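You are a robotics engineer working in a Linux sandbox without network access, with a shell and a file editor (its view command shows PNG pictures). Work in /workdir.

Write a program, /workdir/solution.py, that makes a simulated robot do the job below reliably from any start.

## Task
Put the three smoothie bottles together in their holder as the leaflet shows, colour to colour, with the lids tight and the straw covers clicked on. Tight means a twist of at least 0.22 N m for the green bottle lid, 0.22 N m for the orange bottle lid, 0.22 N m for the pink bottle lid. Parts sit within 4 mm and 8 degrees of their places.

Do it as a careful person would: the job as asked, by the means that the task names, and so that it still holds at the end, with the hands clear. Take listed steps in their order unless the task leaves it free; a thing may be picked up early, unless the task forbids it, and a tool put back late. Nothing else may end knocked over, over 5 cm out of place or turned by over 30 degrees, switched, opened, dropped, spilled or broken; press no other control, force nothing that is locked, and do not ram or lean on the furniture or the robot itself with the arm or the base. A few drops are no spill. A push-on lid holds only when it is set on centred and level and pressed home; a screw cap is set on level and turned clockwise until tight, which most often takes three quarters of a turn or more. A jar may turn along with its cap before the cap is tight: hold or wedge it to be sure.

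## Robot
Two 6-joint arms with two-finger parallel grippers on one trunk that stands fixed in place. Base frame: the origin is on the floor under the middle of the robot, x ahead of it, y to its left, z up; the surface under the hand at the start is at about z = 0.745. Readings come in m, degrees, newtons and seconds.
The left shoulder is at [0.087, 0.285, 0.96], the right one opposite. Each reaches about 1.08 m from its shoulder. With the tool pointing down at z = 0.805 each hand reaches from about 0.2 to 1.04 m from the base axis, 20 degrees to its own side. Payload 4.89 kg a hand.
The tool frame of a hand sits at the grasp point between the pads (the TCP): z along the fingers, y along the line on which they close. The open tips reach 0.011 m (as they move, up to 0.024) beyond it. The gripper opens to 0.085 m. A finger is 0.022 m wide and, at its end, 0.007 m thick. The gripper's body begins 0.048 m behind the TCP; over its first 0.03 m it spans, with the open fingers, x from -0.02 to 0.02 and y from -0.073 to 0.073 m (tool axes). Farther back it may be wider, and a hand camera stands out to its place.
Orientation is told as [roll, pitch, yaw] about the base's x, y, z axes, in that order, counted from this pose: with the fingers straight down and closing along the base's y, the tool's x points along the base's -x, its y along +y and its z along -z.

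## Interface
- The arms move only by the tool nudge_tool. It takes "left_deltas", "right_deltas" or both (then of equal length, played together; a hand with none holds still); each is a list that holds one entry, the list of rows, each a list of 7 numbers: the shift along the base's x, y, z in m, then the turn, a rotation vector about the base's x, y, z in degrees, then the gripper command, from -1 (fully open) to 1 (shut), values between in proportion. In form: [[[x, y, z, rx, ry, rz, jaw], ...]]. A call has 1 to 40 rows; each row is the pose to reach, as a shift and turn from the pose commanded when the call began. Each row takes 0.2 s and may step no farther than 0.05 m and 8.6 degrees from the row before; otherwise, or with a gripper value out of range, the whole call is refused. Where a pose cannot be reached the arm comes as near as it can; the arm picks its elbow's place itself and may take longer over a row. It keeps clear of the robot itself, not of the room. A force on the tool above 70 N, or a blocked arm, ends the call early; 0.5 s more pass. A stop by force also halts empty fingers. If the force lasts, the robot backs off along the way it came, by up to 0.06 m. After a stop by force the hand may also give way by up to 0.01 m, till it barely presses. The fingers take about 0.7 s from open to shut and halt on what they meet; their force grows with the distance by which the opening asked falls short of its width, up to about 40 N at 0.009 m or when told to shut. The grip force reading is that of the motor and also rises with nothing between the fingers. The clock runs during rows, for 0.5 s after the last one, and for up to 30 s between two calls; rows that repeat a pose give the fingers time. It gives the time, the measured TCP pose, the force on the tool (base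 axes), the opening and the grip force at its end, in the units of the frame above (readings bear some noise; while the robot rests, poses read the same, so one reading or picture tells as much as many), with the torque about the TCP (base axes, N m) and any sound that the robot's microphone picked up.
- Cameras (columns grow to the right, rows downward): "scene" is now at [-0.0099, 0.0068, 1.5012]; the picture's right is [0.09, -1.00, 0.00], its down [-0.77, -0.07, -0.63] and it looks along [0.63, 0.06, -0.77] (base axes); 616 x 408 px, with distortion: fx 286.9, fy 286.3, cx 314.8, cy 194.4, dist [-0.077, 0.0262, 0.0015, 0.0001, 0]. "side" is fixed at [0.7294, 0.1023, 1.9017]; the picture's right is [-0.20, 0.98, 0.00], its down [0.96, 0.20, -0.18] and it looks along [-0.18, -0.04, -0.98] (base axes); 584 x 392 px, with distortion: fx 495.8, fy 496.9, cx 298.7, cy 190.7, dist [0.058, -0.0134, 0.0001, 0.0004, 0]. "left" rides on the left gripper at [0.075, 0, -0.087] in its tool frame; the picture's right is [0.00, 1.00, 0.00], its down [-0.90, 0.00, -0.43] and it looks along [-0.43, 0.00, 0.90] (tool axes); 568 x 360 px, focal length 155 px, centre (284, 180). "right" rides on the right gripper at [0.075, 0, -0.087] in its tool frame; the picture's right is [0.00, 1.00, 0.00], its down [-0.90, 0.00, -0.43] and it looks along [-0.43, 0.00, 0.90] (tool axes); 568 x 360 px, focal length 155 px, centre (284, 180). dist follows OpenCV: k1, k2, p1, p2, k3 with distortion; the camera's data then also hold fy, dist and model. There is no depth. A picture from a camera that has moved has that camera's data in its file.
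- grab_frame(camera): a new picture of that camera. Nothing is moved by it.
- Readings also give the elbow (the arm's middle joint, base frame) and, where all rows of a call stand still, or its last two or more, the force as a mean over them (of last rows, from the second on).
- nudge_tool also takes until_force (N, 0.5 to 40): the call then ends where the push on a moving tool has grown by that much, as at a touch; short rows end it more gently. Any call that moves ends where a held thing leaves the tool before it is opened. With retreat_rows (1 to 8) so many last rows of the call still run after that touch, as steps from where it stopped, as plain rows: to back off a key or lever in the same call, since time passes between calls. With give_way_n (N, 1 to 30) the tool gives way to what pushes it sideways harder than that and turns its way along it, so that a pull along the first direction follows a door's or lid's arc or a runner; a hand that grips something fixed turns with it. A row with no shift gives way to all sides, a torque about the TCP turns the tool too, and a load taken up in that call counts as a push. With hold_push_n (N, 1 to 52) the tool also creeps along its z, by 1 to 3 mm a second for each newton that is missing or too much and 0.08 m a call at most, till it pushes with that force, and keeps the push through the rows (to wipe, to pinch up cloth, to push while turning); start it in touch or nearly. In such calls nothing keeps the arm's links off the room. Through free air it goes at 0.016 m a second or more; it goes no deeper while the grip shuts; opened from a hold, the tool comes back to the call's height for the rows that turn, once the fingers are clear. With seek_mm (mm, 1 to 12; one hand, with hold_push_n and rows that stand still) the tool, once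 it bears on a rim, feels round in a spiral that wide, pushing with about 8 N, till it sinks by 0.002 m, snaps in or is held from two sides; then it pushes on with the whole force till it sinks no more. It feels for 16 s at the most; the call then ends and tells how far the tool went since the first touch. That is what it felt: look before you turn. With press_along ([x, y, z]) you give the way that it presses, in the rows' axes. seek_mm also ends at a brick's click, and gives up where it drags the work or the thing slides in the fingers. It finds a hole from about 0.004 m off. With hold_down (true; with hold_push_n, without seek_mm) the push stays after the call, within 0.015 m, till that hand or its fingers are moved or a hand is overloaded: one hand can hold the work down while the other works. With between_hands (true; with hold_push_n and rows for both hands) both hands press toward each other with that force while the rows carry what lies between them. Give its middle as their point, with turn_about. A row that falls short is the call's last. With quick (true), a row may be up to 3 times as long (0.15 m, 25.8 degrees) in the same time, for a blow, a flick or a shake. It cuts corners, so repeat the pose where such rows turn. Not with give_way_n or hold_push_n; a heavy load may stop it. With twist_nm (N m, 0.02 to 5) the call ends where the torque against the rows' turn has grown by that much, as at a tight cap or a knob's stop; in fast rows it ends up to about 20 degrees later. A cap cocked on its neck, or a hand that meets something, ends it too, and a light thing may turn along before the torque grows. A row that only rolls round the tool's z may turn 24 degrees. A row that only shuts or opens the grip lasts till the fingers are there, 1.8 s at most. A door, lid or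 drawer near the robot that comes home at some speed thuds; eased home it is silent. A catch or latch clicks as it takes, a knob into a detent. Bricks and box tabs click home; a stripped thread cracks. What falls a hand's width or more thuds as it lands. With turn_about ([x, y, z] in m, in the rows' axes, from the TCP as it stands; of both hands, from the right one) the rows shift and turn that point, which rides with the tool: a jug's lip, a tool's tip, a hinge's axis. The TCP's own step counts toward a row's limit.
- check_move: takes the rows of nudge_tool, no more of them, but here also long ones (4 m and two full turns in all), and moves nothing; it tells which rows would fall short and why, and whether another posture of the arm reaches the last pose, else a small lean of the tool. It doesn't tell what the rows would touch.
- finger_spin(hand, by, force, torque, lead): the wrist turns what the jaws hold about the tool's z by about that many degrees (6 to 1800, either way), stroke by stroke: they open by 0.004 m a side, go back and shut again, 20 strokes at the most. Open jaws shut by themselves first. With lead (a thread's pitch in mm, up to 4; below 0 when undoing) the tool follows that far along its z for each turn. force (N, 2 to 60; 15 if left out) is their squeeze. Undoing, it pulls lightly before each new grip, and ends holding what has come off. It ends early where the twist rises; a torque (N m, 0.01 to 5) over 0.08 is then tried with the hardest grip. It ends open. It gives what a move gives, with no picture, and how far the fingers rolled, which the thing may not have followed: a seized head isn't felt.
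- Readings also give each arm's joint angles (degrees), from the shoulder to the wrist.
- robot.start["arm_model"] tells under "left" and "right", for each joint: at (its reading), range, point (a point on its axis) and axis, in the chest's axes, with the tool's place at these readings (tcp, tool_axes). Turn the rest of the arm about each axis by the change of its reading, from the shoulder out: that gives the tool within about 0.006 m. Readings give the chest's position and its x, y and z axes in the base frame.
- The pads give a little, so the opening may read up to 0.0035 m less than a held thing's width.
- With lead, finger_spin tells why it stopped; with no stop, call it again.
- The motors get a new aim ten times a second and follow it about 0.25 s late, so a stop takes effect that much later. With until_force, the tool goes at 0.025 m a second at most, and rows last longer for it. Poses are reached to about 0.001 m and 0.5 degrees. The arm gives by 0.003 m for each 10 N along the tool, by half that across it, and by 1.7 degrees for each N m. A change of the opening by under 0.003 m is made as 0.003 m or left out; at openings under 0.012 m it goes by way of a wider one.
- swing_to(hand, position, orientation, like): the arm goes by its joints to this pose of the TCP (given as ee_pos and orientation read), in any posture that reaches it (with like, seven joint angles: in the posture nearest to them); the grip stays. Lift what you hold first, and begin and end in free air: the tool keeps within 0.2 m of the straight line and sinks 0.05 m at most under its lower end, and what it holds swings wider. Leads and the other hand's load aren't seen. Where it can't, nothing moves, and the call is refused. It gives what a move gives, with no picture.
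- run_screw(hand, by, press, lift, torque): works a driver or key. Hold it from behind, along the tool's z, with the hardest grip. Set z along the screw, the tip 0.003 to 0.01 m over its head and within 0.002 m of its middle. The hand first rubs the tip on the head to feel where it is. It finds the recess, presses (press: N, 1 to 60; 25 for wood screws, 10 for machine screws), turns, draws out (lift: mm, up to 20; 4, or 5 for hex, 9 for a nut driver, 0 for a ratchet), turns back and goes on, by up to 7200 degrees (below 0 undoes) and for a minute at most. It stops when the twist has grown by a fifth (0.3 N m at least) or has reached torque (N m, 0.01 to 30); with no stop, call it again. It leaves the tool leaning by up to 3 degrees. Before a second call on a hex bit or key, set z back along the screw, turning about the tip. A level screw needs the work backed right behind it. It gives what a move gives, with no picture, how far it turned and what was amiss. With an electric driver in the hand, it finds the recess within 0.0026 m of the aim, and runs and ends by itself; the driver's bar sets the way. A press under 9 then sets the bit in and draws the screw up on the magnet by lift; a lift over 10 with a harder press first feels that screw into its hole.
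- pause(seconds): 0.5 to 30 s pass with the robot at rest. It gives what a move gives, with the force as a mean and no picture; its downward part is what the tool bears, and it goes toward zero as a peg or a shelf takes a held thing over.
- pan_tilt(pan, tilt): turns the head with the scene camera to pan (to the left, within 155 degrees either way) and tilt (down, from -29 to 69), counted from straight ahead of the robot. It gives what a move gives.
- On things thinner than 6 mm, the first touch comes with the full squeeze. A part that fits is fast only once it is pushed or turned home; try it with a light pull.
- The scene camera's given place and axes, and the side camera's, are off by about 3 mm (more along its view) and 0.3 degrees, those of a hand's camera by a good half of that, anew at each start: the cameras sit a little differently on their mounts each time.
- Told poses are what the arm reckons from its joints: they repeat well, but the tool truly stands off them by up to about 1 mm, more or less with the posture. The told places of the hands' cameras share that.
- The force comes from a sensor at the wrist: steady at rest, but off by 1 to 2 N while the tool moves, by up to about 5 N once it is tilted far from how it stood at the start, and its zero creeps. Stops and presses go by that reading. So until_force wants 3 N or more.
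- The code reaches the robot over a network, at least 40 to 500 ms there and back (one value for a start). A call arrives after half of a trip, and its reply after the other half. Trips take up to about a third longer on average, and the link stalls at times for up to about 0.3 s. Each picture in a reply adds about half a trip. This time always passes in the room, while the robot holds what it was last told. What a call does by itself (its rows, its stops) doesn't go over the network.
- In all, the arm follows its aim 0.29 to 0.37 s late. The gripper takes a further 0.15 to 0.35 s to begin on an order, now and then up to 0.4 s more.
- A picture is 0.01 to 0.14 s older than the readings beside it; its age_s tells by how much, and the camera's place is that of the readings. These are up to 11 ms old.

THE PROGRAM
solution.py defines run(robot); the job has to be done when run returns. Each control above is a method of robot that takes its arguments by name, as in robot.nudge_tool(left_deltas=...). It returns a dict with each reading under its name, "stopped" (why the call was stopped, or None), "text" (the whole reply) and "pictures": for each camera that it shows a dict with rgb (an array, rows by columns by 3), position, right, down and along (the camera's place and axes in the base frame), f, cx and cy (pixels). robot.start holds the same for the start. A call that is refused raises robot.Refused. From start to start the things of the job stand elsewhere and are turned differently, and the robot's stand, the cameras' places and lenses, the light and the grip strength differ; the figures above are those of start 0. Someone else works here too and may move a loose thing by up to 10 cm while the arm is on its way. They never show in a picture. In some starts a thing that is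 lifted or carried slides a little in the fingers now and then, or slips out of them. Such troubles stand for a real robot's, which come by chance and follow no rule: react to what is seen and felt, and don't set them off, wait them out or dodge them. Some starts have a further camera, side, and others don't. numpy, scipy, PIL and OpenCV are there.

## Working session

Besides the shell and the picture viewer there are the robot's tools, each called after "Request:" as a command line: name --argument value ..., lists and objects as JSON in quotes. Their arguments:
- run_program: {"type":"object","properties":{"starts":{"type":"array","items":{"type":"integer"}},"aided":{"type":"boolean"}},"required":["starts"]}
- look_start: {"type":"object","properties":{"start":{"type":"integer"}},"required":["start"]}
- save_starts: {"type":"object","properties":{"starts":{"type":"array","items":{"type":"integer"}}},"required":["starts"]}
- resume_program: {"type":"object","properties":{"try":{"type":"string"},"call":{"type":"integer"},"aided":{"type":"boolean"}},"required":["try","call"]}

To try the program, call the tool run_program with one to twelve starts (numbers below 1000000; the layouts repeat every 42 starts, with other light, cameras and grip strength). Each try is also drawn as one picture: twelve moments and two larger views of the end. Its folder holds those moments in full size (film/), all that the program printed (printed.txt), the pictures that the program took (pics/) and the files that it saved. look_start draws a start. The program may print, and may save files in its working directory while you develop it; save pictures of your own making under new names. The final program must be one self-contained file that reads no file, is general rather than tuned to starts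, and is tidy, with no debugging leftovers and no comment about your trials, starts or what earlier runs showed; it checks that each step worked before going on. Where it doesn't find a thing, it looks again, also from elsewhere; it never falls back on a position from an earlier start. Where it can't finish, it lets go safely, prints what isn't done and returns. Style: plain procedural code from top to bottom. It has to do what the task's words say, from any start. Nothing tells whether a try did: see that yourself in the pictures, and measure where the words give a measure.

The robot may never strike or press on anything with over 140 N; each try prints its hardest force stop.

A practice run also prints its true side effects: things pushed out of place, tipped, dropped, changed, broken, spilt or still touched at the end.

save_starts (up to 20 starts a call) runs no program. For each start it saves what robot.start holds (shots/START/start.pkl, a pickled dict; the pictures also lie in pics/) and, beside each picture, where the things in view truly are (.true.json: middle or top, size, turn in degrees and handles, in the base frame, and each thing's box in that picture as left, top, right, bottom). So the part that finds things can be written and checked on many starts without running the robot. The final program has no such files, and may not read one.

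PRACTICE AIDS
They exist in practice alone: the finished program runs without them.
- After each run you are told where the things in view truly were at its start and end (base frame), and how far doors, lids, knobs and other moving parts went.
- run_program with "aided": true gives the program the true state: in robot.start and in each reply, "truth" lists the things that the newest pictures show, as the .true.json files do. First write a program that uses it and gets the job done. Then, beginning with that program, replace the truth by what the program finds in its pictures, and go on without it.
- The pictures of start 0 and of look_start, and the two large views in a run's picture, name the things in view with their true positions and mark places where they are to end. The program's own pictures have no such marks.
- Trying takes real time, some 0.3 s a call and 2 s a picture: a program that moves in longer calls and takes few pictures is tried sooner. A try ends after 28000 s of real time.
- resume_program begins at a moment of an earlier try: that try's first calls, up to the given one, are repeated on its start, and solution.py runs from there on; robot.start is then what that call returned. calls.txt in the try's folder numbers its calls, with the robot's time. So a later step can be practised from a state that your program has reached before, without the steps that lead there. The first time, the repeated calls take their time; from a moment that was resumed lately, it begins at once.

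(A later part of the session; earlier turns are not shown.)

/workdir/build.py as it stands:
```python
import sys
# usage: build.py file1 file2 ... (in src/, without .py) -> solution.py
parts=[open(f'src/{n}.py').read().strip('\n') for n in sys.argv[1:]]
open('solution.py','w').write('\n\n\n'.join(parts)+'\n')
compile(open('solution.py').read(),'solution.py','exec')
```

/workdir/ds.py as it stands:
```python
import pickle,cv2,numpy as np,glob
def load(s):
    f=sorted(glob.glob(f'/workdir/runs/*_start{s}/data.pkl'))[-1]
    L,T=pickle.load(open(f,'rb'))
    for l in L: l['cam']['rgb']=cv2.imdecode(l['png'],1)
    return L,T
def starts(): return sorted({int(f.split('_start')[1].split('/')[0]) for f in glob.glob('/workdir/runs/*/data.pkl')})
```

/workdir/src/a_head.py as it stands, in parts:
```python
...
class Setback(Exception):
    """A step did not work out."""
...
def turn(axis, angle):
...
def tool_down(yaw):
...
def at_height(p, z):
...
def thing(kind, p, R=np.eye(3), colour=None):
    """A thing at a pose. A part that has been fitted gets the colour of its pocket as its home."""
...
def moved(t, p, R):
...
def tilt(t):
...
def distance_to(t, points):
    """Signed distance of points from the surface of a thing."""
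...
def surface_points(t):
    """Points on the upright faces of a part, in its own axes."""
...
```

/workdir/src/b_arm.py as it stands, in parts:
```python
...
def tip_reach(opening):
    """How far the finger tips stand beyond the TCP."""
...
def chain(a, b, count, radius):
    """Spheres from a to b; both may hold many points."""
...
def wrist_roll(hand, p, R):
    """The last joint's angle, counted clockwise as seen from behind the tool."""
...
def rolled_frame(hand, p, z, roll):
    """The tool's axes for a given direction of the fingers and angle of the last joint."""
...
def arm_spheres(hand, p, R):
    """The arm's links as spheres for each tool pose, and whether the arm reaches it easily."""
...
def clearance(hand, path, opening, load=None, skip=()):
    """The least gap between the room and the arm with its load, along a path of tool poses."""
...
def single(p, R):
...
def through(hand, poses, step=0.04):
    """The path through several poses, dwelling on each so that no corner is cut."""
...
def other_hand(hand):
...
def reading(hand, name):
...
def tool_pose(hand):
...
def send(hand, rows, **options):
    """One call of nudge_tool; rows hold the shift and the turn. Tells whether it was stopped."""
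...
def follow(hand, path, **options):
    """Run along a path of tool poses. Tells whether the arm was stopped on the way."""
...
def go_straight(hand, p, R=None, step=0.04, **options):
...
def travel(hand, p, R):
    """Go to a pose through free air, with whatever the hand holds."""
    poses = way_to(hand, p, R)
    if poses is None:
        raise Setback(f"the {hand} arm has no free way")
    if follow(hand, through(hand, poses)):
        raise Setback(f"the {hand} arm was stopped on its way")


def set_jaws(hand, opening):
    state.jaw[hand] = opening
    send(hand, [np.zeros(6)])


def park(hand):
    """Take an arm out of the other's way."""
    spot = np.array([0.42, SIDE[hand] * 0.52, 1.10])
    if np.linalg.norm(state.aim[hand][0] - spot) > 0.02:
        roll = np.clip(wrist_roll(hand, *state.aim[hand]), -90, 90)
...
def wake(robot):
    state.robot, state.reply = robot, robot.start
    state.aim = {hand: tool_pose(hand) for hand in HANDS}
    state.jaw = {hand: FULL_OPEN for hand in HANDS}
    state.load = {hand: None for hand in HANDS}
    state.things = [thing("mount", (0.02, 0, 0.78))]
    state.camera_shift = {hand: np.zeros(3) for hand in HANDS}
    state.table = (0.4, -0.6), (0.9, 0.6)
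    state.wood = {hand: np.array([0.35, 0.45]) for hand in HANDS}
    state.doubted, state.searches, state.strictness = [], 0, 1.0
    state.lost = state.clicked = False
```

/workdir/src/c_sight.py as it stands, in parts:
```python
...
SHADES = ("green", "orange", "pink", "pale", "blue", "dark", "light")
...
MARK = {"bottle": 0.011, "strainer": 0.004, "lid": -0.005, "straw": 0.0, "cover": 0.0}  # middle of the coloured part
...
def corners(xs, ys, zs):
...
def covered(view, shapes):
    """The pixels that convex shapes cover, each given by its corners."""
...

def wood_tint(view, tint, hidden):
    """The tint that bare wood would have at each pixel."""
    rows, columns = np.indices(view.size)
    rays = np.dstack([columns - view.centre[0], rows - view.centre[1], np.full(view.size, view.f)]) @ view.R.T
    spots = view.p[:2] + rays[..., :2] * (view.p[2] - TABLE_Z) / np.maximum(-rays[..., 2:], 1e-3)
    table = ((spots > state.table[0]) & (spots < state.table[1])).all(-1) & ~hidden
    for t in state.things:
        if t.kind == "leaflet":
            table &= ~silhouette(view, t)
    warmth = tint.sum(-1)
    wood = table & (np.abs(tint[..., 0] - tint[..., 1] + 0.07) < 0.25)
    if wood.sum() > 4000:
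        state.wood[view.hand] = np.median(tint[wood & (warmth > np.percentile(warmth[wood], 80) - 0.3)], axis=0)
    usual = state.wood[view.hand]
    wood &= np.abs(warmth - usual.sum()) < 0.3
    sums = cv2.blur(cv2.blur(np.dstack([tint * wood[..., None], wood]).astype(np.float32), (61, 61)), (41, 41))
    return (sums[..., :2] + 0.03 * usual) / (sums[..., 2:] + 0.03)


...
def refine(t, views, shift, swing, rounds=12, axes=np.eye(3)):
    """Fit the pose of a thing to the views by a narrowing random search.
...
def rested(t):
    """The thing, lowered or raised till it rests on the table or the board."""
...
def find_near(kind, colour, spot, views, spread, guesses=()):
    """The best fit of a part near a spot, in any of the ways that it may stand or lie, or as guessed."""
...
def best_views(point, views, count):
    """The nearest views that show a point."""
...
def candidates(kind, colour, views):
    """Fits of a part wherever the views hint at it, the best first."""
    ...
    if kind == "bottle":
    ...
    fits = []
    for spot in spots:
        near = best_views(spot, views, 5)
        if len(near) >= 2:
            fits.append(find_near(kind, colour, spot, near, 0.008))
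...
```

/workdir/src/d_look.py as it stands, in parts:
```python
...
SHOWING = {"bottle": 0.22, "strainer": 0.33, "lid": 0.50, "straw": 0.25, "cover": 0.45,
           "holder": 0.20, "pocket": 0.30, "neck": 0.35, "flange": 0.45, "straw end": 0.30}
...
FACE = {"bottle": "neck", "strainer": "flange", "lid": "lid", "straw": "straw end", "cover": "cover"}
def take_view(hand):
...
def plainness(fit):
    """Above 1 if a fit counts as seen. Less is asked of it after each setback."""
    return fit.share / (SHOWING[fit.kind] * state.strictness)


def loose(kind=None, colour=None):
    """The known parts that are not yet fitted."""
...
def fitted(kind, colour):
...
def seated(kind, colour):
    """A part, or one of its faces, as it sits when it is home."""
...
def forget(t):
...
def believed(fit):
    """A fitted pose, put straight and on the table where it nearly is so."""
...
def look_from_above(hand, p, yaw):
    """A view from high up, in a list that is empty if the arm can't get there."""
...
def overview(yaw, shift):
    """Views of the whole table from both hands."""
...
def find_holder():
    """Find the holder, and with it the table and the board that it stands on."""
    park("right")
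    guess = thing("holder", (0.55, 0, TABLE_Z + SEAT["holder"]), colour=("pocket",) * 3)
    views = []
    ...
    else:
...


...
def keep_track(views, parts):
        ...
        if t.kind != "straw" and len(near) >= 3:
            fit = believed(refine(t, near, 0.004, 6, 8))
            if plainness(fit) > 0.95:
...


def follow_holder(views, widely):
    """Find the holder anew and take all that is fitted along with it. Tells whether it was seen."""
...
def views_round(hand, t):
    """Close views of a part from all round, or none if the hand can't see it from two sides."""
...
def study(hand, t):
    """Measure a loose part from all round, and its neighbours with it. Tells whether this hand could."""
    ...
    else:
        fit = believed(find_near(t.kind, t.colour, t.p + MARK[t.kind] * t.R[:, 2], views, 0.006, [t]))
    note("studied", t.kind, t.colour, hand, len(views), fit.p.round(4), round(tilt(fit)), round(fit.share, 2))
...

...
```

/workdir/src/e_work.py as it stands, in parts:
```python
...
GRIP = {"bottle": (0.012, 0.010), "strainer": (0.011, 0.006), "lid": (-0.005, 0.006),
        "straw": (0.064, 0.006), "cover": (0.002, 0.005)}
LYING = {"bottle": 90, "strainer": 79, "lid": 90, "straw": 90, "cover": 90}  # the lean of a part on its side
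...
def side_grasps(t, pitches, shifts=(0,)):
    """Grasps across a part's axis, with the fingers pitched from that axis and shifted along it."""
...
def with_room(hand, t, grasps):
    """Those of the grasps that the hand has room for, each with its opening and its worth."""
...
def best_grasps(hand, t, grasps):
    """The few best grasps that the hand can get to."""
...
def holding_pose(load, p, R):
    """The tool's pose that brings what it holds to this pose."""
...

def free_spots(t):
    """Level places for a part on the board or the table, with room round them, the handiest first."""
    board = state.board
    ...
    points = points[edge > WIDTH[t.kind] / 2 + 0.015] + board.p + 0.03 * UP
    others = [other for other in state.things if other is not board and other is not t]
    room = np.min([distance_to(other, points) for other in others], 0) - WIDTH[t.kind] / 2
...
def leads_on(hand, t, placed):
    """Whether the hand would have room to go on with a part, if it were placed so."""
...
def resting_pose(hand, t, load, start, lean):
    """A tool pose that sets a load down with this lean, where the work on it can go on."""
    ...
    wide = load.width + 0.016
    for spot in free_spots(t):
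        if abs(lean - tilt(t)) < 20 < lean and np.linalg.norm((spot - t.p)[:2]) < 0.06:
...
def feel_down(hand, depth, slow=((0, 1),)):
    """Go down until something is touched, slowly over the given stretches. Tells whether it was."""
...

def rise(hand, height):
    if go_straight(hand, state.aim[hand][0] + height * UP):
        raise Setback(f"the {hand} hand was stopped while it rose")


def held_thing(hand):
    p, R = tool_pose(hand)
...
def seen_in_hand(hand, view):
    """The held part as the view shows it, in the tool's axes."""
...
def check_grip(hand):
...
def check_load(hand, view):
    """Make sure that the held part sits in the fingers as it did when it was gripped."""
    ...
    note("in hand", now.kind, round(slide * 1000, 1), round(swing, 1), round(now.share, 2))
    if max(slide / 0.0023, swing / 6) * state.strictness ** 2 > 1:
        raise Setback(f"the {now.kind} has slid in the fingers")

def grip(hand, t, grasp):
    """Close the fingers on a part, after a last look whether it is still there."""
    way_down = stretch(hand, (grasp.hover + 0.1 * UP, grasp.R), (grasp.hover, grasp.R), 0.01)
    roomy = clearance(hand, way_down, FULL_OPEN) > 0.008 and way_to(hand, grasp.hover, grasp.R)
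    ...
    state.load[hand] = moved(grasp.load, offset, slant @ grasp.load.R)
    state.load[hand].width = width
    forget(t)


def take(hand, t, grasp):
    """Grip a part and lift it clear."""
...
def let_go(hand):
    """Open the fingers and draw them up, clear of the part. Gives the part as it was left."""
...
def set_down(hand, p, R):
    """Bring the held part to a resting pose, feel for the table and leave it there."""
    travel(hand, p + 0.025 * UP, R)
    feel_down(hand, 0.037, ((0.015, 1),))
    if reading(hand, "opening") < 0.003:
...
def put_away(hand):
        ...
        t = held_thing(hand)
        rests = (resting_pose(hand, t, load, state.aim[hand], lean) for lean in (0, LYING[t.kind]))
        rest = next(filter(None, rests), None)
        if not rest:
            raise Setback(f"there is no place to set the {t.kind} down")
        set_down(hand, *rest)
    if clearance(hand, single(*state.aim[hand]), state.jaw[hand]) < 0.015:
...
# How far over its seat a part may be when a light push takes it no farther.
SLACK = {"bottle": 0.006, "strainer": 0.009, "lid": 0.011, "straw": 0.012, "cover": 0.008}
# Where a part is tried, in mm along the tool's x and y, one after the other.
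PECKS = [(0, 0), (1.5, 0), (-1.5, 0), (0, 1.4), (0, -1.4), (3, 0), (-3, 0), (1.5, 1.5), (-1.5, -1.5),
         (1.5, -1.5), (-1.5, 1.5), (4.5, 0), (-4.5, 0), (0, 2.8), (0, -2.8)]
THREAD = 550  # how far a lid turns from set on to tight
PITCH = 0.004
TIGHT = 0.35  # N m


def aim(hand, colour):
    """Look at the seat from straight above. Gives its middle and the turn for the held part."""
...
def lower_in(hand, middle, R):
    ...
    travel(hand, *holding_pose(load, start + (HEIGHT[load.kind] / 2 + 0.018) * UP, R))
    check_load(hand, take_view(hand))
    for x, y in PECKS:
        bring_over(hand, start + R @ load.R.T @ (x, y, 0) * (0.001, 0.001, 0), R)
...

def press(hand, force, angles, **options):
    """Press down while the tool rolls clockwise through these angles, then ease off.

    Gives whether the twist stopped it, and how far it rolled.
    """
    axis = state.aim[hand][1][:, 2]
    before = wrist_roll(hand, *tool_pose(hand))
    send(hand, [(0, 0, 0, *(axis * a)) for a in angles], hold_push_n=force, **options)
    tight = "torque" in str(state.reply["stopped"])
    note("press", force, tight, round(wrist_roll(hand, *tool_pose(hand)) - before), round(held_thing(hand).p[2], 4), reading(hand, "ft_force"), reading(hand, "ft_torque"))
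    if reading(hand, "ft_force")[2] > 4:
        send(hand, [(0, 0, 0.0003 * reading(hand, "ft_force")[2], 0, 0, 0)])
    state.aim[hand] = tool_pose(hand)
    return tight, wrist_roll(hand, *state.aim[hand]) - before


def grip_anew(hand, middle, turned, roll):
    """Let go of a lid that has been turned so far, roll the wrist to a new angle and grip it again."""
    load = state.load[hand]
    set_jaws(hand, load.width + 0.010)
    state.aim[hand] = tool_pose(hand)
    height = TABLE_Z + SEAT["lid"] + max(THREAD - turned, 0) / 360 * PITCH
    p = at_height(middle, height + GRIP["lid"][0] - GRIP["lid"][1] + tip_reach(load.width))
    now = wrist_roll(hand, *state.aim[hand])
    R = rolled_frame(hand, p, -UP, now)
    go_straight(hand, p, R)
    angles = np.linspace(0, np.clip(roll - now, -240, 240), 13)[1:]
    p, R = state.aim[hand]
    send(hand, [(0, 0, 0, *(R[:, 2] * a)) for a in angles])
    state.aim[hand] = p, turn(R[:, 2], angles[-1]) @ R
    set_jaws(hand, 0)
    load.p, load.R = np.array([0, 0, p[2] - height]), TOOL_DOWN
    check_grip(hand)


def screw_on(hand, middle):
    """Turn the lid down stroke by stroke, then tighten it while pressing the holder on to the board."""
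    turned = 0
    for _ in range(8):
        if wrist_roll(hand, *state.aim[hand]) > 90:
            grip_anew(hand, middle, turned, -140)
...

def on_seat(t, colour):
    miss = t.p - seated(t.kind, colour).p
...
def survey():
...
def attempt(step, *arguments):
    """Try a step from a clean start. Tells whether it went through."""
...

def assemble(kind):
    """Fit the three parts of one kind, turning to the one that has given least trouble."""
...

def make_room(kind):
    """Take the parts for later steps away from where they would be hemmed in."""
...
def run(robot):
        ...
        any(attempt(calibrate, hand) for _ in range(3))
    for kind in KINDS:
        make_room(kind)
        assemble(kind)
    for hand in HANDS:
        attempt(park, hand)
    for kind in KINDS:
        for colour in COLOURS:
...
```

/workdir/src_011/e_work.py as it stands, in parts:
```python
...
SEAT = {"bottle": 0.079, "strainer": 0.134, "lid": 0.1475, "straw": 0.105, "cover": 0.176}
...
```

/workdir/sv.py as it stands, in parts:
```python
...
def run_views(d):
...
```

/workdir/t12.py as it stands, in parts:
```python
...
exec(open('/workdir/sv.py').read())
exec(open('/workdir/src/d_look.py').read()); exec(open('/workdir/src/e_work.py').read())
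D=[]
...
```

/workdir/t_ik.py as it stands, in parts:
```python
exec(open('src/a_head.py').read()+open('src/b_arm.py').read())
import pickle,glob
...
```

```bash
cd /workdir; head -40 runs/012_start31/log.txt | cut -c1-150; python t7.py 012_start31 30 38 "orange straw"
```

```text
  20   27.4 found bottle pink [0.552 0.385 0.776] 86 0.43
  20   27.4 found strainer None [0.726 0.233 0.772] 0 0.6
  20   27.4 found strainer None [0.631 0.274 0.772] 0 0.57
  20   27.4 found strainer None [0.519 0.199 0.772] 0 0.55
  20   27.4 found bottle green [0.757 0.073 0.819] 0 0.35
  20   27.4 found bottle orange [0.714 0.328 0.807] 0 0.35
  20   27.4 found cover green [ 0.661 -0.459  0.77 ] 92 0.7
  20   27.4 found lid green [ 0.575 -0.488  0.775] 0 0.65
  20   27.4 found lid pink [ 0.505 -0.078  0.775] 0 0.65
  20   27.4 found cover pink [ 0.842 -0.356  0.767] 89 0.53
  20   27.4 found lid orange [ 0.476 -0.32   0.77 ] 17 0.54
  20   27.4 found cover orange [ 0.721 -0.083  0.779] 90 0.44
  22   60.9 holder [-3.1  5.1  0. ] 0.2 0.56
  24   66.7 holder [-0.4 -4.   0. ] -0.1 0.61
  24   66.7 calibrated right [-1.9 -0.2 -0. ] [ 0.6117 -0.081   0.807 ]
  27   76.7 holder [-2.3 -0.3  0. ] -0.2 0.63
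  29   82.5 holder [2.5 4.8 0. ] -0.4 0.63
  29   82.5 calibrated left [2.7 1.3 0. ] [ 0.6103 -0.0811  0.807 ]
  29   82.5 hemmed in cover orange
  38  106.7 studied cover orange right 4 [ 0.7143 -0.0855  0.7718] 93 0.35
  38  106.7 SETBACK next_step the cover is not where it was | None
  47  127.0 studied bottle green left 4 [0.7555 0.0741 0.819 ] 0 0.4
  49  130.1 before grasp bottle [-0.5 -1.2  0. ] 0.42 lean 0 0.07
  52  136.9 gripped bottle 0.054 37.5 [-0.4, 0.0, 0.5]
  56  141.5 in hand bottle 0.2 0.0 0.54
  56  141.5 holder [-0.5 -2.9  0. ] 0.2 0.66
  56  141.5 aim bottle [0.6108 0.0041 0.807 ] 0.92 [-1.1 -2.4  0. ] 0.3
  58  143.2 in hand bottle 0.1 0.2 0.42
  60  148.9 lowered bottle (0, 0) True -0.2 [0.5, -0.1, 0.5]
  64  153.4 seated bottle [-0.4 -0.8] 0.32
  72  166.6 holder [-0.2 -0.2  0. ] -0.3 0.48
  72  166.6 at seat bottle [0.1 0.5 1.9] 0.6 0.46
  80  180.4 studied bottle orange left 4 [0.7102 0.3294 0.807 ] 0 0.43
  82  183.6 before grasp bottle [-0.5 -0.9  0. ] 0.46 lean 0 0.07
  85  190.4 gripped bottle 0.054 37.1 [-0.5, -0.2, 0.1]
  89  197.0 in hand bottle 0.1 0.5 0.51
  89  197.0 holder [-0.4  1.   0. ] -0.2 0.45
  89  197.0 aim bottle [ 0.6103 -0.0809  0.807 ] 0.94 [-0.3  0.8  0. ] 0.4
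  91  198.6 in hand bottle 0.1 0.4 0.49
  93  204.5 lowered bottle (0, 0) True 0.0 [-0.1, 0.1, 1.2]
32 views_round [([0.719, -0.083, 0.771], 90, '')]
34 views_round [([0.719, -0.083, 0.771], 90, '')]
36 views_round [([0.719, -0.083, 0.771], 90, '')]
38 views_round [([0.719, -0.083, 0.771], 90, '')]
```

View /workdir/v/a.png

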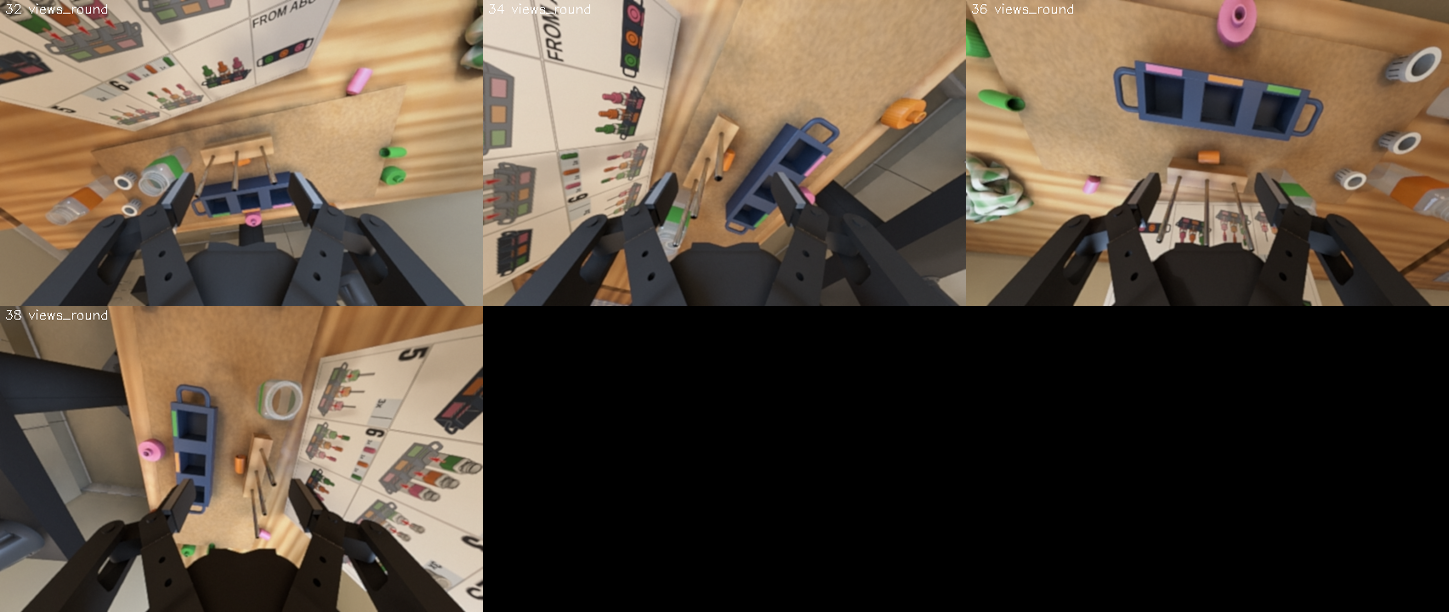

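```bash
cd /workdir && cat t6.py | head -40; cat > t17.py <<'E'
exec(open('/workdir/sv.py').read())
for n in ('d_look','e_work'): exec(compile(open(f'/workdir/src/{n}.py').read(),n,'exec'))
note=print
L,things=run_views('012_start0'); state.things=things; l=L[-1]; hand=l['hand']; print(hand,l['call'])
state.aim={hand:l['pose'],other_hand(hand):(np.array([.42,SIDE[other_hand(hand)]*.52,1.1]),TOOL_DOWN)}
load=l['load']; p,R=l['pose']; t=moved(load,p+R@load.p,R@load.R)
print(t.p,[ (x.kind,x.p.round(3)) for x in things if np.linalg.norm((x.p-t.p)[:2])<.03])
print(clearance(hand,single(p,R),load.width,load))
print([s.round(2) for s in free_spots(t)])
t0=time.time(); print(resting_pose(hand,t,load,l['pose'],0),time.time()-t0)
placed=rested(moved(load,free_spots(t)[0],np.eye(3)))
print([g.worth for g in with_room(hand,placed,side_grasps(placed,(0,)))][:5], leads_on(hand,t,placed))
E
python t17.py
```

```text
# offline planner test on all layouts, random headings: t6.py seed starts...
import os; os.environ['OMP_NUM_THREADS']='1'; os.environ['OPENBLAS_NUM_THREADS']='1'
import sys,time,collections; from tab import truth
for n in ('a_head','b_arm','c_sight','d_look','e_work'): exec(compile(open(f'/workdir/src/{n}.py').read(),n,'exec'))
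def note(*a):
    if a[0] in('SETBACK','hemmed in'): out.append(' '.join(map(str,a[:-2] if a[0]=='SETBACK' else a)))
def kind_of(n): return 'cover' if 'cover' in n else 'lid' if 'lid' in n else 'bottle' if 'smoothie' in n else 'strainer' if 'insert' in n else 'straw' if 'steel' in n else None
def follow(hand,path,**k): state.aim[hand]=path[0][-1],path[1][-1]; return False
def tool_pose(hand): return state.aim[hand]
def take_view(hand): return 1
def set_jaws(hand,o): state.jaw[hand]=o
def reading(hand,n): return state.load[hand].width if state.load[hand] else 0
def study(hand,t): return bool(views_round(hand,t))
def take(hand,t,g):
    roomy=clearance(hand,stretch(hand,(g.hover+.1*UP,g.R),(g.hover,g.R),.01),FULL_OPEN)>.008 and way_to(hand,g.hover,g.R)
    state.jaw[hand]=FULL_OPEN if roomy else g.opening; travel(hand,g.hover,g.R); forget(t); state.load[hand]=g.load; state.jaw[hand]=0; state.aim[hand]=g.p+(.07 if t.kind=='straw' else .02)*UP,g.R
def set_down(hand,p,R):
    travel(hand,p+.025*UP,R); state.aim[hand]=p,R; w=state.load[hand].width; t=let_go(hand); b=believed(t); t.p,t.R=b.p,b.R; steps[t.uid]+='S' if tilt(t)<8 else 'R' if w==WIDTH[t.kind] else 'E'
def aim(hand,colour):
    l=state.load[hand]; R=seat_turn(hand,l,colour); pt=at_height(seated(l.kind,colour).p,TABLE_Z+ENTRY[l.kind]); travel(hand,*overhead_pose(hand,pt,R@l.R.T)); return pt,R
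def lower_in(hand,pt,R):
    l=state.load[hand]; travel(hand,*holding_pose(l,pt+(HEIGHT[l.kind]/2+.023)*UP,R)); state.aim[hand]=holding_pose(l,at_height(pt,TABLE_Z+SEAT[l.kind]),R)
def finish(hand,colour,m): t=let_go(hand); forget(t); mark_fitted(t.kind,colour); steps[t.uid]+='F'
def search_again(*a): raise Setback('search')
seed=int(sys.argv[1]); C=collections.Counter()
for s in map(int,sys.argv[2:]):
    rng=np.random.default_rng(s+100*seed); T=truth(s); H=at_height(np.mean([t['centre'] for t in T if 'steel' in t['name']],0)-[.145,0,0],0)
    state.aim={h:(np.array([.42,SIDE[h]*.52,1.1]),TOOL_DOWN) for h in HANDS}; state.load={h:None for h in HANDS}; state.jaw={h:FULL_OPEN for h in HANDS}
    state.holder=thing('holder',H+[0,0,.782]); state.board=thing('board',H+[.045,0,.751]); state.lost=False; state.strictness=1; state.reply={'stopped':None}
    base=[thing("mount", (0.02, 0, 0.78)),state.holder,state.board,thing('stand',H+[.145,0,.7795]),thing("wall", H+(0,-0.88, 1)),thing("wall", H+(0.70,0,1), turn(UP, 90))]
    parts=[]; steps=collections.defaultdict(str)
    for t in T:
        k=kind_of(t['name'])
        if not k: continue
        c=t['name'].split()[0]; c=c if c in COLOURS else None
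        best=None
        for i in range(60):
            o=thing(k,t['centre'],turn(UP,t['yaw'] if t['tilt']==0 else rng.uniform(0,360))@turn((0,1,0),t['tilt']),c)
            P=surface_points(o)@o.R.T+o.p; pen=min(distance_to(b,P).min() for b in base+parts) if k!='straw' else 0
            if best is None or pen>best[0]: best=pen,o
right 519
[0.56287656 0.10414422 0.97989986] [('bottle', array([0.562, 0.105, 0.824])), ('strainer', array([0.562, 0.105, 0.879])), ('lid', array([0.562, 0.105, 0.892])), ('straw', array([0.562, 0.105, 0.85 ]))]
0.025510777915990074
[array([0.69, 0.24, 0.78]), array([0.65, 0.28, 0.78]), array([0.57, 0.3 , 0.78]), array([0.71, 0.18, 0.78]), array([0.53, 0.34, 0.78]), array([0.61, 0.34, 0.78]), array([0.71, 0.3 , 0.78]), array([0.67, 0.34, 0.78])]
None 10.453568696975708
[] False
```

```bash
cd /workdir && for s in 0 3 8 18 20 31 34 2; do echo "== $s"; grep -B1 -A1 "passed its limit" runs/012_start$s/log.txt | grep -v "^--" | sed -E "s/stops so far: [0-9]+, the hardest at [0-9]+ N//; s/\(the readings.*//; s/\| stopped.*//" | grep -v "text \[''\]" | cut -c1-150 | head -9; done
```

```text
== 0
== 3
 732 1566.2 SETBACK advance cover green the left arm fell short of a pose | None
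 733 1566.2   text ['', 'stopped in row 4 (left hand): the force on the tool passed its limit at 104 N 
 733 1568.0 SETBACK advance cover orange the left arm was stopped on its way 
 734 1568.0   text ['', 'stopped in row 4 (left hand): the force on the tool passed its limit at 100 N 
 734 1569.7 SETBACK advance cover orange the left arm was stopped on its way 
 735 1569.7   text ['', 'stopped in row 4 (left hand): the force on the tool passed its limit at 76 N 
 735 1571.4 SETBACK advance cover orange the left arm was stopped on its way 
== 8
 974 1980.4 gripped cover 0.0292 30.1 [-2.6, 1.9, 1.8]
 977 1982.1   text ['', 'stopped in row 21 (left hand): the force on the tool passed its limit at 70 N 
 977 1987.0 SETBACK advance cover pink the left arm was stopped on its way 
 978 1987.0   text ['', 'stopped in row 3 (left hand): the force on the tool passed its limit at 78 N 
 978 1988.5 SETBACK advance cover green the left arm was stopped on its way 
 979 1988.5   text ['heard: pop', '', 'stopped in row 3 (left hand): the force on the tool passed its limit at 86 N 
 979 1989.9 SETBACK advance cover green the left arm was stopped on its way 
 980 1989.9   text ['', 'stopped in row 3 (left hand): the force on the tool passed its limit at 79 N 
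 980 1991.4 SETBACK advance cover green the left arm was stopped on its way 
== 18
 782 1514.3 SETBACK advance cover orange the cover has slid in the fingers | None
 783 1514.3   text ['heard: pop', '', 'stopped in row 5 (left hand): the force on the tool passed its limit at 70 N 
 783 1516.5 SETBACK advance cover orange the left arm was stopped on its way 
== 20
 777 1518.3 gripped cover 0.0268 39.7 [0.4, 0.5, 0.2]
 780 1519.9   text ['heard: pop', '', 'stopped in row 21 (left hand): the force on the tool passed its limit at 70 N 
 780 1524.9 SETBACK advance cover green the left arm was stopped on its way 
 780 1524.9 SETBACK advance cover green there is no place to set the cover down 
 780 1524.9 SETBACK advance cover green there is no place to set the cover down 
 780 1524.9 SETBACK advance cover orange there is no place to set the cover down 
 780 1524.9 SETBACK advance cover orange there is no place to set the cover down 
 780 1524.9 SETBACK advance cover orange there is no place to set the cover down 
 780 1524.9 SETBACK advance cover green there is no place to set the cover down 
== 31
== 34
 685 1250.8 gripped cover 0.0266 39.9 [0.1, 0.5, 0.5]
 688 1252.2   text ['heard: pop', '', 'stopped in row 16 (left hand): the force on the tool passed its limit at 100 N 
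 688 1256.0 SETBACK advance cover green the left arm was stopped on its way 
 689 1256.0   text ['', 'stopped in row 3 (left hand): the force on the tool passed its limit at 78 N 
 689 1257.2 SETBACK advance cover green the left arm was stopped on its way 
 690 1257.2   text ['', 'stopped in row 3 (left hand): the force on the tool passed its limit at 80 N 
 690 1258.5 SETBACK advance cover pink the left arm was stopped on its way 
 691 1258.5   text ['', 'stopped in row 3 (left hand): the force on the tool passed its limit at 99 N 
 691 1259.9 SETBACK advance cover pink the left arm was stopped on its way 
== 2
 837 1509.2 SETBACK advance cover orange the cover has slid in the fingers | None
 838 1509.2   text ['', 'stopped in row 6 (right hand): the force on the tool passed its limit at 99 N 
 838 1511.3 SETBACK advance cover pink the right arm was stopped on its way 
 839 1511.3   text ['', 'stopped in row 4 (right hand): the force on the tool passed its limit at 82 N 
 839 1512.7 SETBACK advance cover pink the right arm was stopped on its way 
 840 1512.7   text ['', 'stopped in row 3 (right hand): the force on the tool passed its limit at 104 N 
 840 1513.9 SETBACK advance cover pink the right arm was stopped on its way 
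 841 1513.9   text ['', 'stopped in row 4 (right hand): the force on the tool passed its limit at 91 N 
 841 1515.2 SETBACK advance cover green the right arm was stopped on its way 
```

```bash
cd /workdir && rm -rf src_012 && cp -r src src_012 && python - <<'E'
import re
def sub(path, old, new, count=1):
    s=open(path).read(); assert s.count(old)>=1,(path,old[:60]); open(path,'w').write(s.replace(old,new,count))
B,C,D,W='src/b_arm.py','src/c_sight.py','src/d_look.py','src/e_work.py'
sub(B,'''    if follow(hand, through(hand, poses)):
        raise Setback(f"the {hand} arm was stopped on its way")
''','''    if follow(hand, through(hand, poses)):
        state.lost = True
        raise Setback(f"the {hand} arm was stopped on its way")


def rise(hand, height):
    """Go straight up. This also takes out any strain that a touch has left in the arm."""
    steps = np.linspace(0, height, int(height / 0.04) + 2)[1:]
    stopped = send(hand, [(0, 0, z, 0, 0, 0) for z in (*steps, height)])
    state.aim[hand] = tool_pose(hand)
    if stopped:
        raise Setback(f"the {hand} hand was stopped while it rose")
''')
sub(B,'''    state.things = [thing("mount", (0.02, 0, 0.78))]
''','')
sub(B,'''    state.doubted, state.searches''','''    state.things, state.doubted, state.searches''')
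sub(B,'''state.strictness = [], 0, 1.0''','''state.strictness = [], [], 0, 1.0''')
sub(D,'''    park("right")
    guess''','''    state.things = [thing("mount", (0.02, 0, 0.78))]
    park("right")
    guess''')
sub(W,'''def rise(hand, height):
    if go_straight(hand, state.aim[hand][0] + height * UP):
        raise Setback(f"the {hand} hand was stopped while it rose")


''','')
# occlusion
sub(C,'''def wood_tint(''','''def unhidden(t, views):
    """The views with those things blanked out that stand between the camera and a part."""
    points = surface_points(t)[::3] @ t.R.T + t.p
    others = [other for other in state.things
              if other is not t and other.kind != "straw" and distance_to(other, t.p) > 0.005]
    for view in views:
        rays = chain(points, view.p, 40, 0)[:, 2:, :3]
        boxes = [corners(*(box[:3] + np.outer((-1, 1), box[3:6])).T) @ other.R.T + other.p
                 for other in others if distance_to(other, rays).min() < -0.002 for box in other.boxes]
        hidden = np.tile(covered(view, boxes), (len(SHADES), 1))
        yield Record(**{**vars(view), "shades": np.where(hidden, np.float32("nan"), view.shades)})


def wood_tint(''')
sub(C,'''        near = best_views(spot, views, 5)
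''','''        near = [*unhidden(rested(thing(kind, spot)), best_views(spot, views, 5))]
''')
sub(D,'''            fit = believed(refine(t, near, 0.004, 6, 8))''','''            fit = believed(refine(t, [*unhidden(t, near)], 0.004, 6, 8))''')
sub(D,'''        fit = believed(find_near(t.kind, t.colour, t.p + MARK[t.kind] * t.R[:, 2], views, 0.006, [t]))''','''        spot = t.p + MARK[t.kind] * t.R[:, 2]
        fit = believed(find_near(t.kind, t.colour, spot, [*unhidden(t, views)], 0.006, [t]))''')
sub(D,'''    return fit.share / (SHOWING[fit.kind] * state.strictness)''','''    against_lid = fit.kind == "cover" and fit.p[2] > TABLE_Z + SEAT["lid"]
    return fit.share / (SHOWING[fit.kind] * state.strictness * (0.65 if against_lid else 1))''')
# reach of free spots
sub(W,'''def free_spots(t):
    """Level places for a part on the board or the table, with room round them, the handiest first."""''','''def free_spots(hand, t):
    """Level places for a part within a hand's reach, with room round them, the handiest first."""''')
sub(W,'''    others = [other for other in state.things if other is not board''','''    down = rolled_frame(hand, points, np.tile(-UP, (len(points), 1)), np.zeros(len(points)))
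    points = points[arm_spheres(hand, points + 0.15 * UP, down)[1]]
    others = [other for other in state.things if other is not board''')
sub(W,'for spot in free_spots(t):','for spot in free_spots(hand, t):')
sub(W,'''    if max(slide / 0.0023, swing / 6) * state.strictness ** 2 > 1:''','''    if max(slide / 0.0025, swing / 10) * state.strictness ** 2 > 1:''')
sub(W,'''    grip(hand, t, grasp)
    state.first_seen = seen_in_hand(hand, take_view(hand))
    rise(hand, 0.07 if t.kind == "straw" else 0.02)''','''    grip(hand, t, grasp)
    state.first_seen = seen_in_hand(hand, take_view(hand))
    rise(hand, lift_for(t))''')
sub(W,'''def take(hand, t, grasp):''','''def lift_for(t):
    """How far a part is lifted to be clear of where it rests."""
    return 0.07 if t.kind == "straw" else 0.025


def take(hand, t, grasp):''')
sub(W,'''    state.load[hand].width = width
    forget(t)''','''    state.load[hand].width, state.taken_from = width, (p, R)
    forget(t)''')
sub(W,'''    travel(hand, p + 0.025 * UP, R)
    feel_down(hand, 0.037, ((0.015, 1),))''','''    lift = lift_for(state.load[hand])
    travel(hand, p + lift * UP, R)
    feel_down(hand, lift + 0.012, ((0.015, 1),))''')
sub(W,'''        rests = (resting_pose(hand, t, load, state.aim[hand], lean) for lean in (0, LYING[t.kind]))
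        rest = next(filter(None, rests), None)
        if not rest:
            raise Setback(f"there is no place to set the {t.kind} down")
        set_down(hand, *rest)''','''        leans = () if t.kind == "straw" else (0, LYING[t.kind])
        rests = (resting_pose(hand, t, load, state.aim[hand], lean) for lean in leans)
        set_down(hand, *next(filter(None, rests), state.taken_from))''')
sub(W,'''SLACK = {"bottle": 0.006,''','''SLACK = {"bottle": 0.012,''')
sub(W,'''    check_load(hand, take_view(hand))
    for x, y in PECKS:''','''    if load.kind != "cover":
        check_load(hand, take_view(hand))
    for x, y in PECKS:''')
s=open(W).read()
a=s.index('def press(hand'); b=s.index('def on_seat(')
s=s[:a]+'''def press(hand, force, angles, **options):
    """Press down while the tool rolls clockwise through these angles. Gives how far it rolled."""
    axis = state.aim[hand][1][:, 2]
    before = wrist_roll(hand, *tool_pose(hand))
    send(hand, [(0, 0, 0, *(axis * a)) for a in angles], hold_push_n=force, **options)
    state.aim[hand] = tool_pose(hand)
    note("press", force, round(wrist_roll(hand, *tool_pose(hand)) - before), round(held_thing(hand).p[2], 4), reading(hand, "ft_force"), reading(hand, "ft_torque"))
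    return wrist_roll(hand, *state.aim[hand]) - before


def ease_off(hand):
    push = reading(hand, "ft_force")[2]
    if push > 4:
        rise(hand, GIVE * push)


def grip_anew(hand, middle, turned, roll):
    """Let go of a lid that has been turned so far, roll the wrist to a new angle and grip it again."""
    load = state.load[hand]
    ease_off(hand)
    set_jaws(hand, load.width + 0.010)
    rise(hand, 0.002)
    height = TABLE_Z + SEAT["lid"] + max(THREAD - turned, 0) / 360 * PITCH
    p = at_height(middle, height + GRIP["lid"][0] - GRIP["lid"][1] + tip_reach(load.width))
    now = wrist_roll(hand, *state.aim[hand])
    go_straight(hand, p, rolled_frame(hand, p, -UP, now))
    angles = np.linspace(0, np.clip(roll - now, -240, 240), 13)[1:]
    p, R = state.aim[hand]
    send(hand, [(0, 0, 0, *(R[:, 2] * a)) for a in angles])
    state.aim[hand] = p, turn(R[:, 2], angles[-1]) @ R
    set_jaws(hand, 0)
    load.p, load.R = np.array([0, 0, p[2] - height]), TOOL_DOWN
    check_grip(hand)


def tighten(hand, zero):
    """Turn the lid on in small steps. Tells whether it comes to bear the twist at a standstill."""
    for _ in range(10):
        press(hand, 12, (0, 0, 2, 2, 2))
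        if reading(hand, "ft_torque")[2] - zero > TIGHT:
            return True
    return False


def screw_on(hand, middle, turned):
    """Turn a lid down stroke by stroke and tighten it. The push keeps the holder from turning along."""
    zero = reading(hand, "ft_torque")[2]
    for _ in range(8):
        if wrist_roll(hand, *state.aim[hand]) > 90:
            grip_anew(hand, middle, turned, -140)
        roll = wrist_roll(hand, *state.aim[hand])
        angles = [0]
        while angles[-1] < min(230, 130 - roll):
            angles.append(angles[-1] + (4 if abs(turned + angles[-1] - THREAD) < 30 else 12))
        turned += press(hand, 12, angles, twist_nm=0.15)
        check_grip(hand)
        if "torque" in str(state.reply["stopped"]):
            if turned < THREAD / 2:
                press(hand, 3, np.linspace(0, max(-165 - wrist_roll(hand, *state.aim[hand]), -240), 21))
                raise Setback("the lid is cocked")
            if tighten(hand, zero):
                return
    raise Setback("the lid finds no thread")


def click_on(hand):
    """Press the cover home. Tells whether it was heard to click."""
    for force in (20, 32):
        press(hand, force, [0] * 10)
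        if state.clicked:
            break
    return state.clicked


def mark_fitted(t, colour):
    seat = seated(t.kind, colour)
    t.p, t.R, t.home = seat.p, seat.R, colour


def shows_on_seat(face, views, shift, swing):
    """Whether the views show the face of a seated part where it should be."""
    straw = face.kind == "straw end"
    fit = refine(face, views, shift * np.array([1, 1, not straw]), 0 if straw else swing)
    note("at seat", face.kind, len(views), ((fit.p - face.p) * 1000).round(1), round(tilt(fit), 1), round(fit.share, 2))
    return plainness(fit) > 1 and np.linalg.norm(fit.p - face.p) < (0.008 if straw else 0.0045) and tilt(fit) < 8


def look_at_seat(hand, kind, colour):
    """Look from all round whether a part is on its seat."""
    views = views_round(hand, seated(FACE[kind], colour))
    if not views:
        raise Setback(f"the {colour} pocket can't be seen from two sides")
    follow_holder(views, True)
    return shows_on_seat(seated(FACE[kind], colour), views, 0.003, 4)


def finish(hand, colour, middle, turned=0):
    """Fasten the held part on its seat and let go. Unless it was felt or heard to go home, look if it has."""
    load = state.load[hand]
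    try:
        if load.kind == "lid":
            screw_on(hand, middle, turned)
        if load.kind == "lid" or load.kind == "cover" and click_on(hand):
            load.home = colour
    finally:
        ease_off(hand)
        t = let_go(hand)
    face = seated(FACE[t.kind], colour)
    face.p[:2] = middle[:2]
    if not (t.home or t.kind != "cover" and shows_on_seat(face, [take_view(hand)], (0.003, 0.003, 0), 0)
            or look_at_seat(hand, t.kind, colour)):
        raise Setback(f"the {t.kind} does not sit in its place")
    mark_fitted(t, colour)


'''+s[b:]
open(W,'w').write(s)
sub(W,'''TIGHT = 0.35  # N m''','''TIGHT = 0.35  # N m
GIVE = 0.0005  # how far the arm is strained for each newton of push''')
sub(W,'''            forget(t)
            return mark_fitted(t.kind, colour)''','''            return mark_fitted(t, colour)''')
sub(W,'''            grip(hand, t, grasp)
            return finish(hand, colour, t.p)''','''            grip(hand, t, grasp)
            return finish(hand, colour, t.p, max(THREAD - (t.p[2] - TABLE_Z - SEAT["lid"]) / PITCH * 360, 0))''')
s=open(W).read()
a=s.index('def assemble(kind)'); b=s.index('def make_room(')
s=s[:a]+'''def assemble(last, trouble):
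    """Fit all parts up to those of one kind, in order, turning to the pocket that has given least trouble."""
    while True:
        steps = [(kind, colour) for kind, colour in product(KINDS[:KINDS.index(last) + 1], COLOURS)
                 if not fitted(kind, colour) and all(trouble[other, colour] < 10 for other in KINDS)]
        if not steps:
            break
        step = min(steps, key=lambda step: (KINDS.index(step[0]), trouble[step] // 3))
        state.strictness = max(1 - 0.08 * trouble[step], 0.6)
        trouble[step] += 0.4 if attempt(advance, *step) else 1
    state.strictness = 1.0


'''+s[b:]
open(W,'w').write(s)
sub(W,'''    for kind in KINDS:
        make_room(kind)
        assemble(kind)
    for hand in HANDS:
        attempt(park, hand)
''','''    trouble = dict.fromkeys(product(KINDS, COLOURS), 0)
    for kind in KINDS:
        make_room(kind)
        assemble(kind, trouble)
    for hand in HANDS:
        attempt(park, hand)
''')
E
sed -n '/^def search_again/,/^def advance/p' src/e_work.py; cat t13.py | head -30; cat t14.py | head -40
```

```text
def search_again(kind, colour):
    """Look over the table anew, from other places, and at the seat of the part whose turn it is."""
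    count = state.searches = state.searches + 1
    views = overview((0, 70, -70)[count % 3], (0.04, -0.04)[count % 2])
    follow_holder(views, True)
    keep_track(views, loose())
    find_parts(views, missing(), state.doubted if count % 3 else ())
    state.lost = False
    t = seated(kind, colour)
    if (kind, t.colour) in missing():
        hand = HANDS[int(t.p[1] < 0)]
        park(other_hand(hand))
        if not look_at_seat(hand, kind, colour):
            raise Setback(f"a {kind} is not to be found")
        state.things.append(t)
        t.home = None if kind in ("lid", "cover") else colour


def advance(kind, colour):
# close-study benchmark on recorded runs: t13.py kinds run...
exec(open('/workdir/sv.py').read())
import sys,itertools
E={}
for d in sys.argv[2:]:
  if d.startswith('009'):
    L,T=load(int(d[-1])); fresh(T); G=[[l for l in L if l['tag']==tag] for tag in dict.fromkeys(l['tag'] for l in L if ' ' in l['tag'])]; get=mv
  else:
    L,things=run_views(d); G=[list(g) for k,g in itertools.groupby(L,lambda l:(l['tag'][-2],l['hand'])) if k[0]=='views_round']; G=[g[i:i+4] for g in G for i in range(0,len(g),4)]; get=rv
  rng=np.random.default_rng(1); done=[]
  for g in G:
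    c=np.mean([l['cam']['position'] for l in g],0); tt=[t for t in g[-1]['truth'] or [] if kind_of(t['name']) and t['centre'][2]<.823]
    if not tt or len(g)<2: continue
    t=min(tt,key=lambda t:np.linalg.norm((t['centre']-c)[:2])); k=kind_of(t['name'])
    if k not in sys.argv[1] or np.linalg.norm((t['centre']-c)[:2])>.08 or (t['centre'],g[0]['hand']) in done: continue
    done.append((t['centre'],g[0]['hand'])); V=[get(l) for l in g]; t0=time.time()
    f=find_near(k,None if k=='strainer' else t['name'].split()[0],np.array(t['centre'])+rng.normal(size=3)*.004,V,.006)
    e=np.linalg.norm((f.p-t['centre'])[:2])*1000; a=abs(tilt(f)-t['tilt']); E.setdefault(k+(' up' if t['tilt']<8 else ' lying'),[]).append((e,abs(f.p[2]-t['centre'][2])*1000,a,f.share,time.time()-t0))
    if e>2.5 or a>6: print(d,g[0].get('call'),k,len(V),((f.p-t['centre'])*1000).round(1),'tilt %.0f/%d share %.2f'%(tilt(f),t['tilt'],f.share))
for k,e in sorted(E.items()): e=np.array(e); print(k,len(e),'mean',e.mean(0).round(2),'max',e.max(0).round(1)[:3],'min share %.2f'%e[:,3].min())
# survey benchmark: t14.py kinds run...
exec(open('/workdir/sv.py').read())
import sys,itertools
from tab import truth
for d in sys.argv[2:]:
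  s=int(d.split('start')[1]); T=truth(s%42)
  if d.startswith('009'):
    L,T=load(s); H=fresh(T); state.holder=thing('holder',H); state.leaflet=state.things[0] if state.things else thing('leaflet',H+(.35,0,.095)); V=[mv(l) for l in L[:8]]
  else:
    L,things=run_views(d); state.holder=thing('holder',state.board.p+(-.045,0,.031)); V=[rv(l) for l in L if 'overview' in l['tag'] and 'survey' in l['tag']]
  for k in sys.argv[1].split(','):
    for c in (COLOURS if k!='strainer' else [None]):
        t0=time.time(); C=candidates(k,c,V); tt=[t for t in T if kind_of(t['name'])==k and (not c or c in t['name'])]; out=[]
        for f in C[:2 if c else 6]:
            t=min(tt,key=lambda t:np.linalg.norm(f.p-t['centre'])); e=np.linalg.norm(f.p-t['centre'])*1000
            out.append('%.2f'%(f.share)+('[%.0f %+.0f]'%(e,tilt(f)-t['tilt']) if e<25 else ''))
        print((d[2:]+' '+k+' ') if c in (None,'green') else '|',*out,'%.0fs'%(time.time()-t0),end=' ' if c in ('green','orange') else '\n')
```

```bash
cd /workdir && cat > src/dev_straws.py <<'E'
def run(robot):
    wake(robot); survey()
    rng=np.random.default_rng(int(abs(robot.start['left_ee_pos'][1])*1e4))
    for t in loose('straw'):
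      try:
        hand=HANDS[int(t.p[1]<0)]; park(other_hand(hand)); study(hand,t)
        take(hand,t,next(best_grasps(hand,t,side_grasps(t,(0,)))))
        load=state.load[hand]
        spot=at_height(state.holder.p+(rng.uniform(-.03,.12),rng.uniform(-.15,.15),0),rng.uniform(1.0,1.04))
        travel(hand,*holding_pose(load,spot,tool_down(0)@load.R))
        set_jaws(hand,FULL_OPEN); state.load[hand]=None; send(hand,[np.zeros(6)]*10)
        note('dropped at',spot)
        for x,y in ((-.05,-.12),(.1,-.12),(.1,.12),(-.05,.12)): look_from_above(hand,spot+(x,y,0),0)
        T=[x for x in _LOG[-1]['truth'] if 'steel' in x['name']]
        note('truth',[(x['centre'],x['tilt'],x['yaw'],x['foot_top_z']) for x in T])
      except Setback as e: note('SETBACK',e)
    overview(70,0.04)
    for x in [x for x in robot.grab_frame(camera='scene')['truth'] if 'steel' in x['name']]:
      try:
        hand=HANDS[int(x['centre'][1]<0)]; park(other_hand(hand)); views_round(hand,thing('cover',x['centre']))
      except Setback as e: note('SETBACK',e)
E
python build.py a_head b_arm c_sight d_look e_work dev_straws dev_log && python -c "import ast;ast.parse(open('solution.py').read())"
```

```text
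(no output)
```

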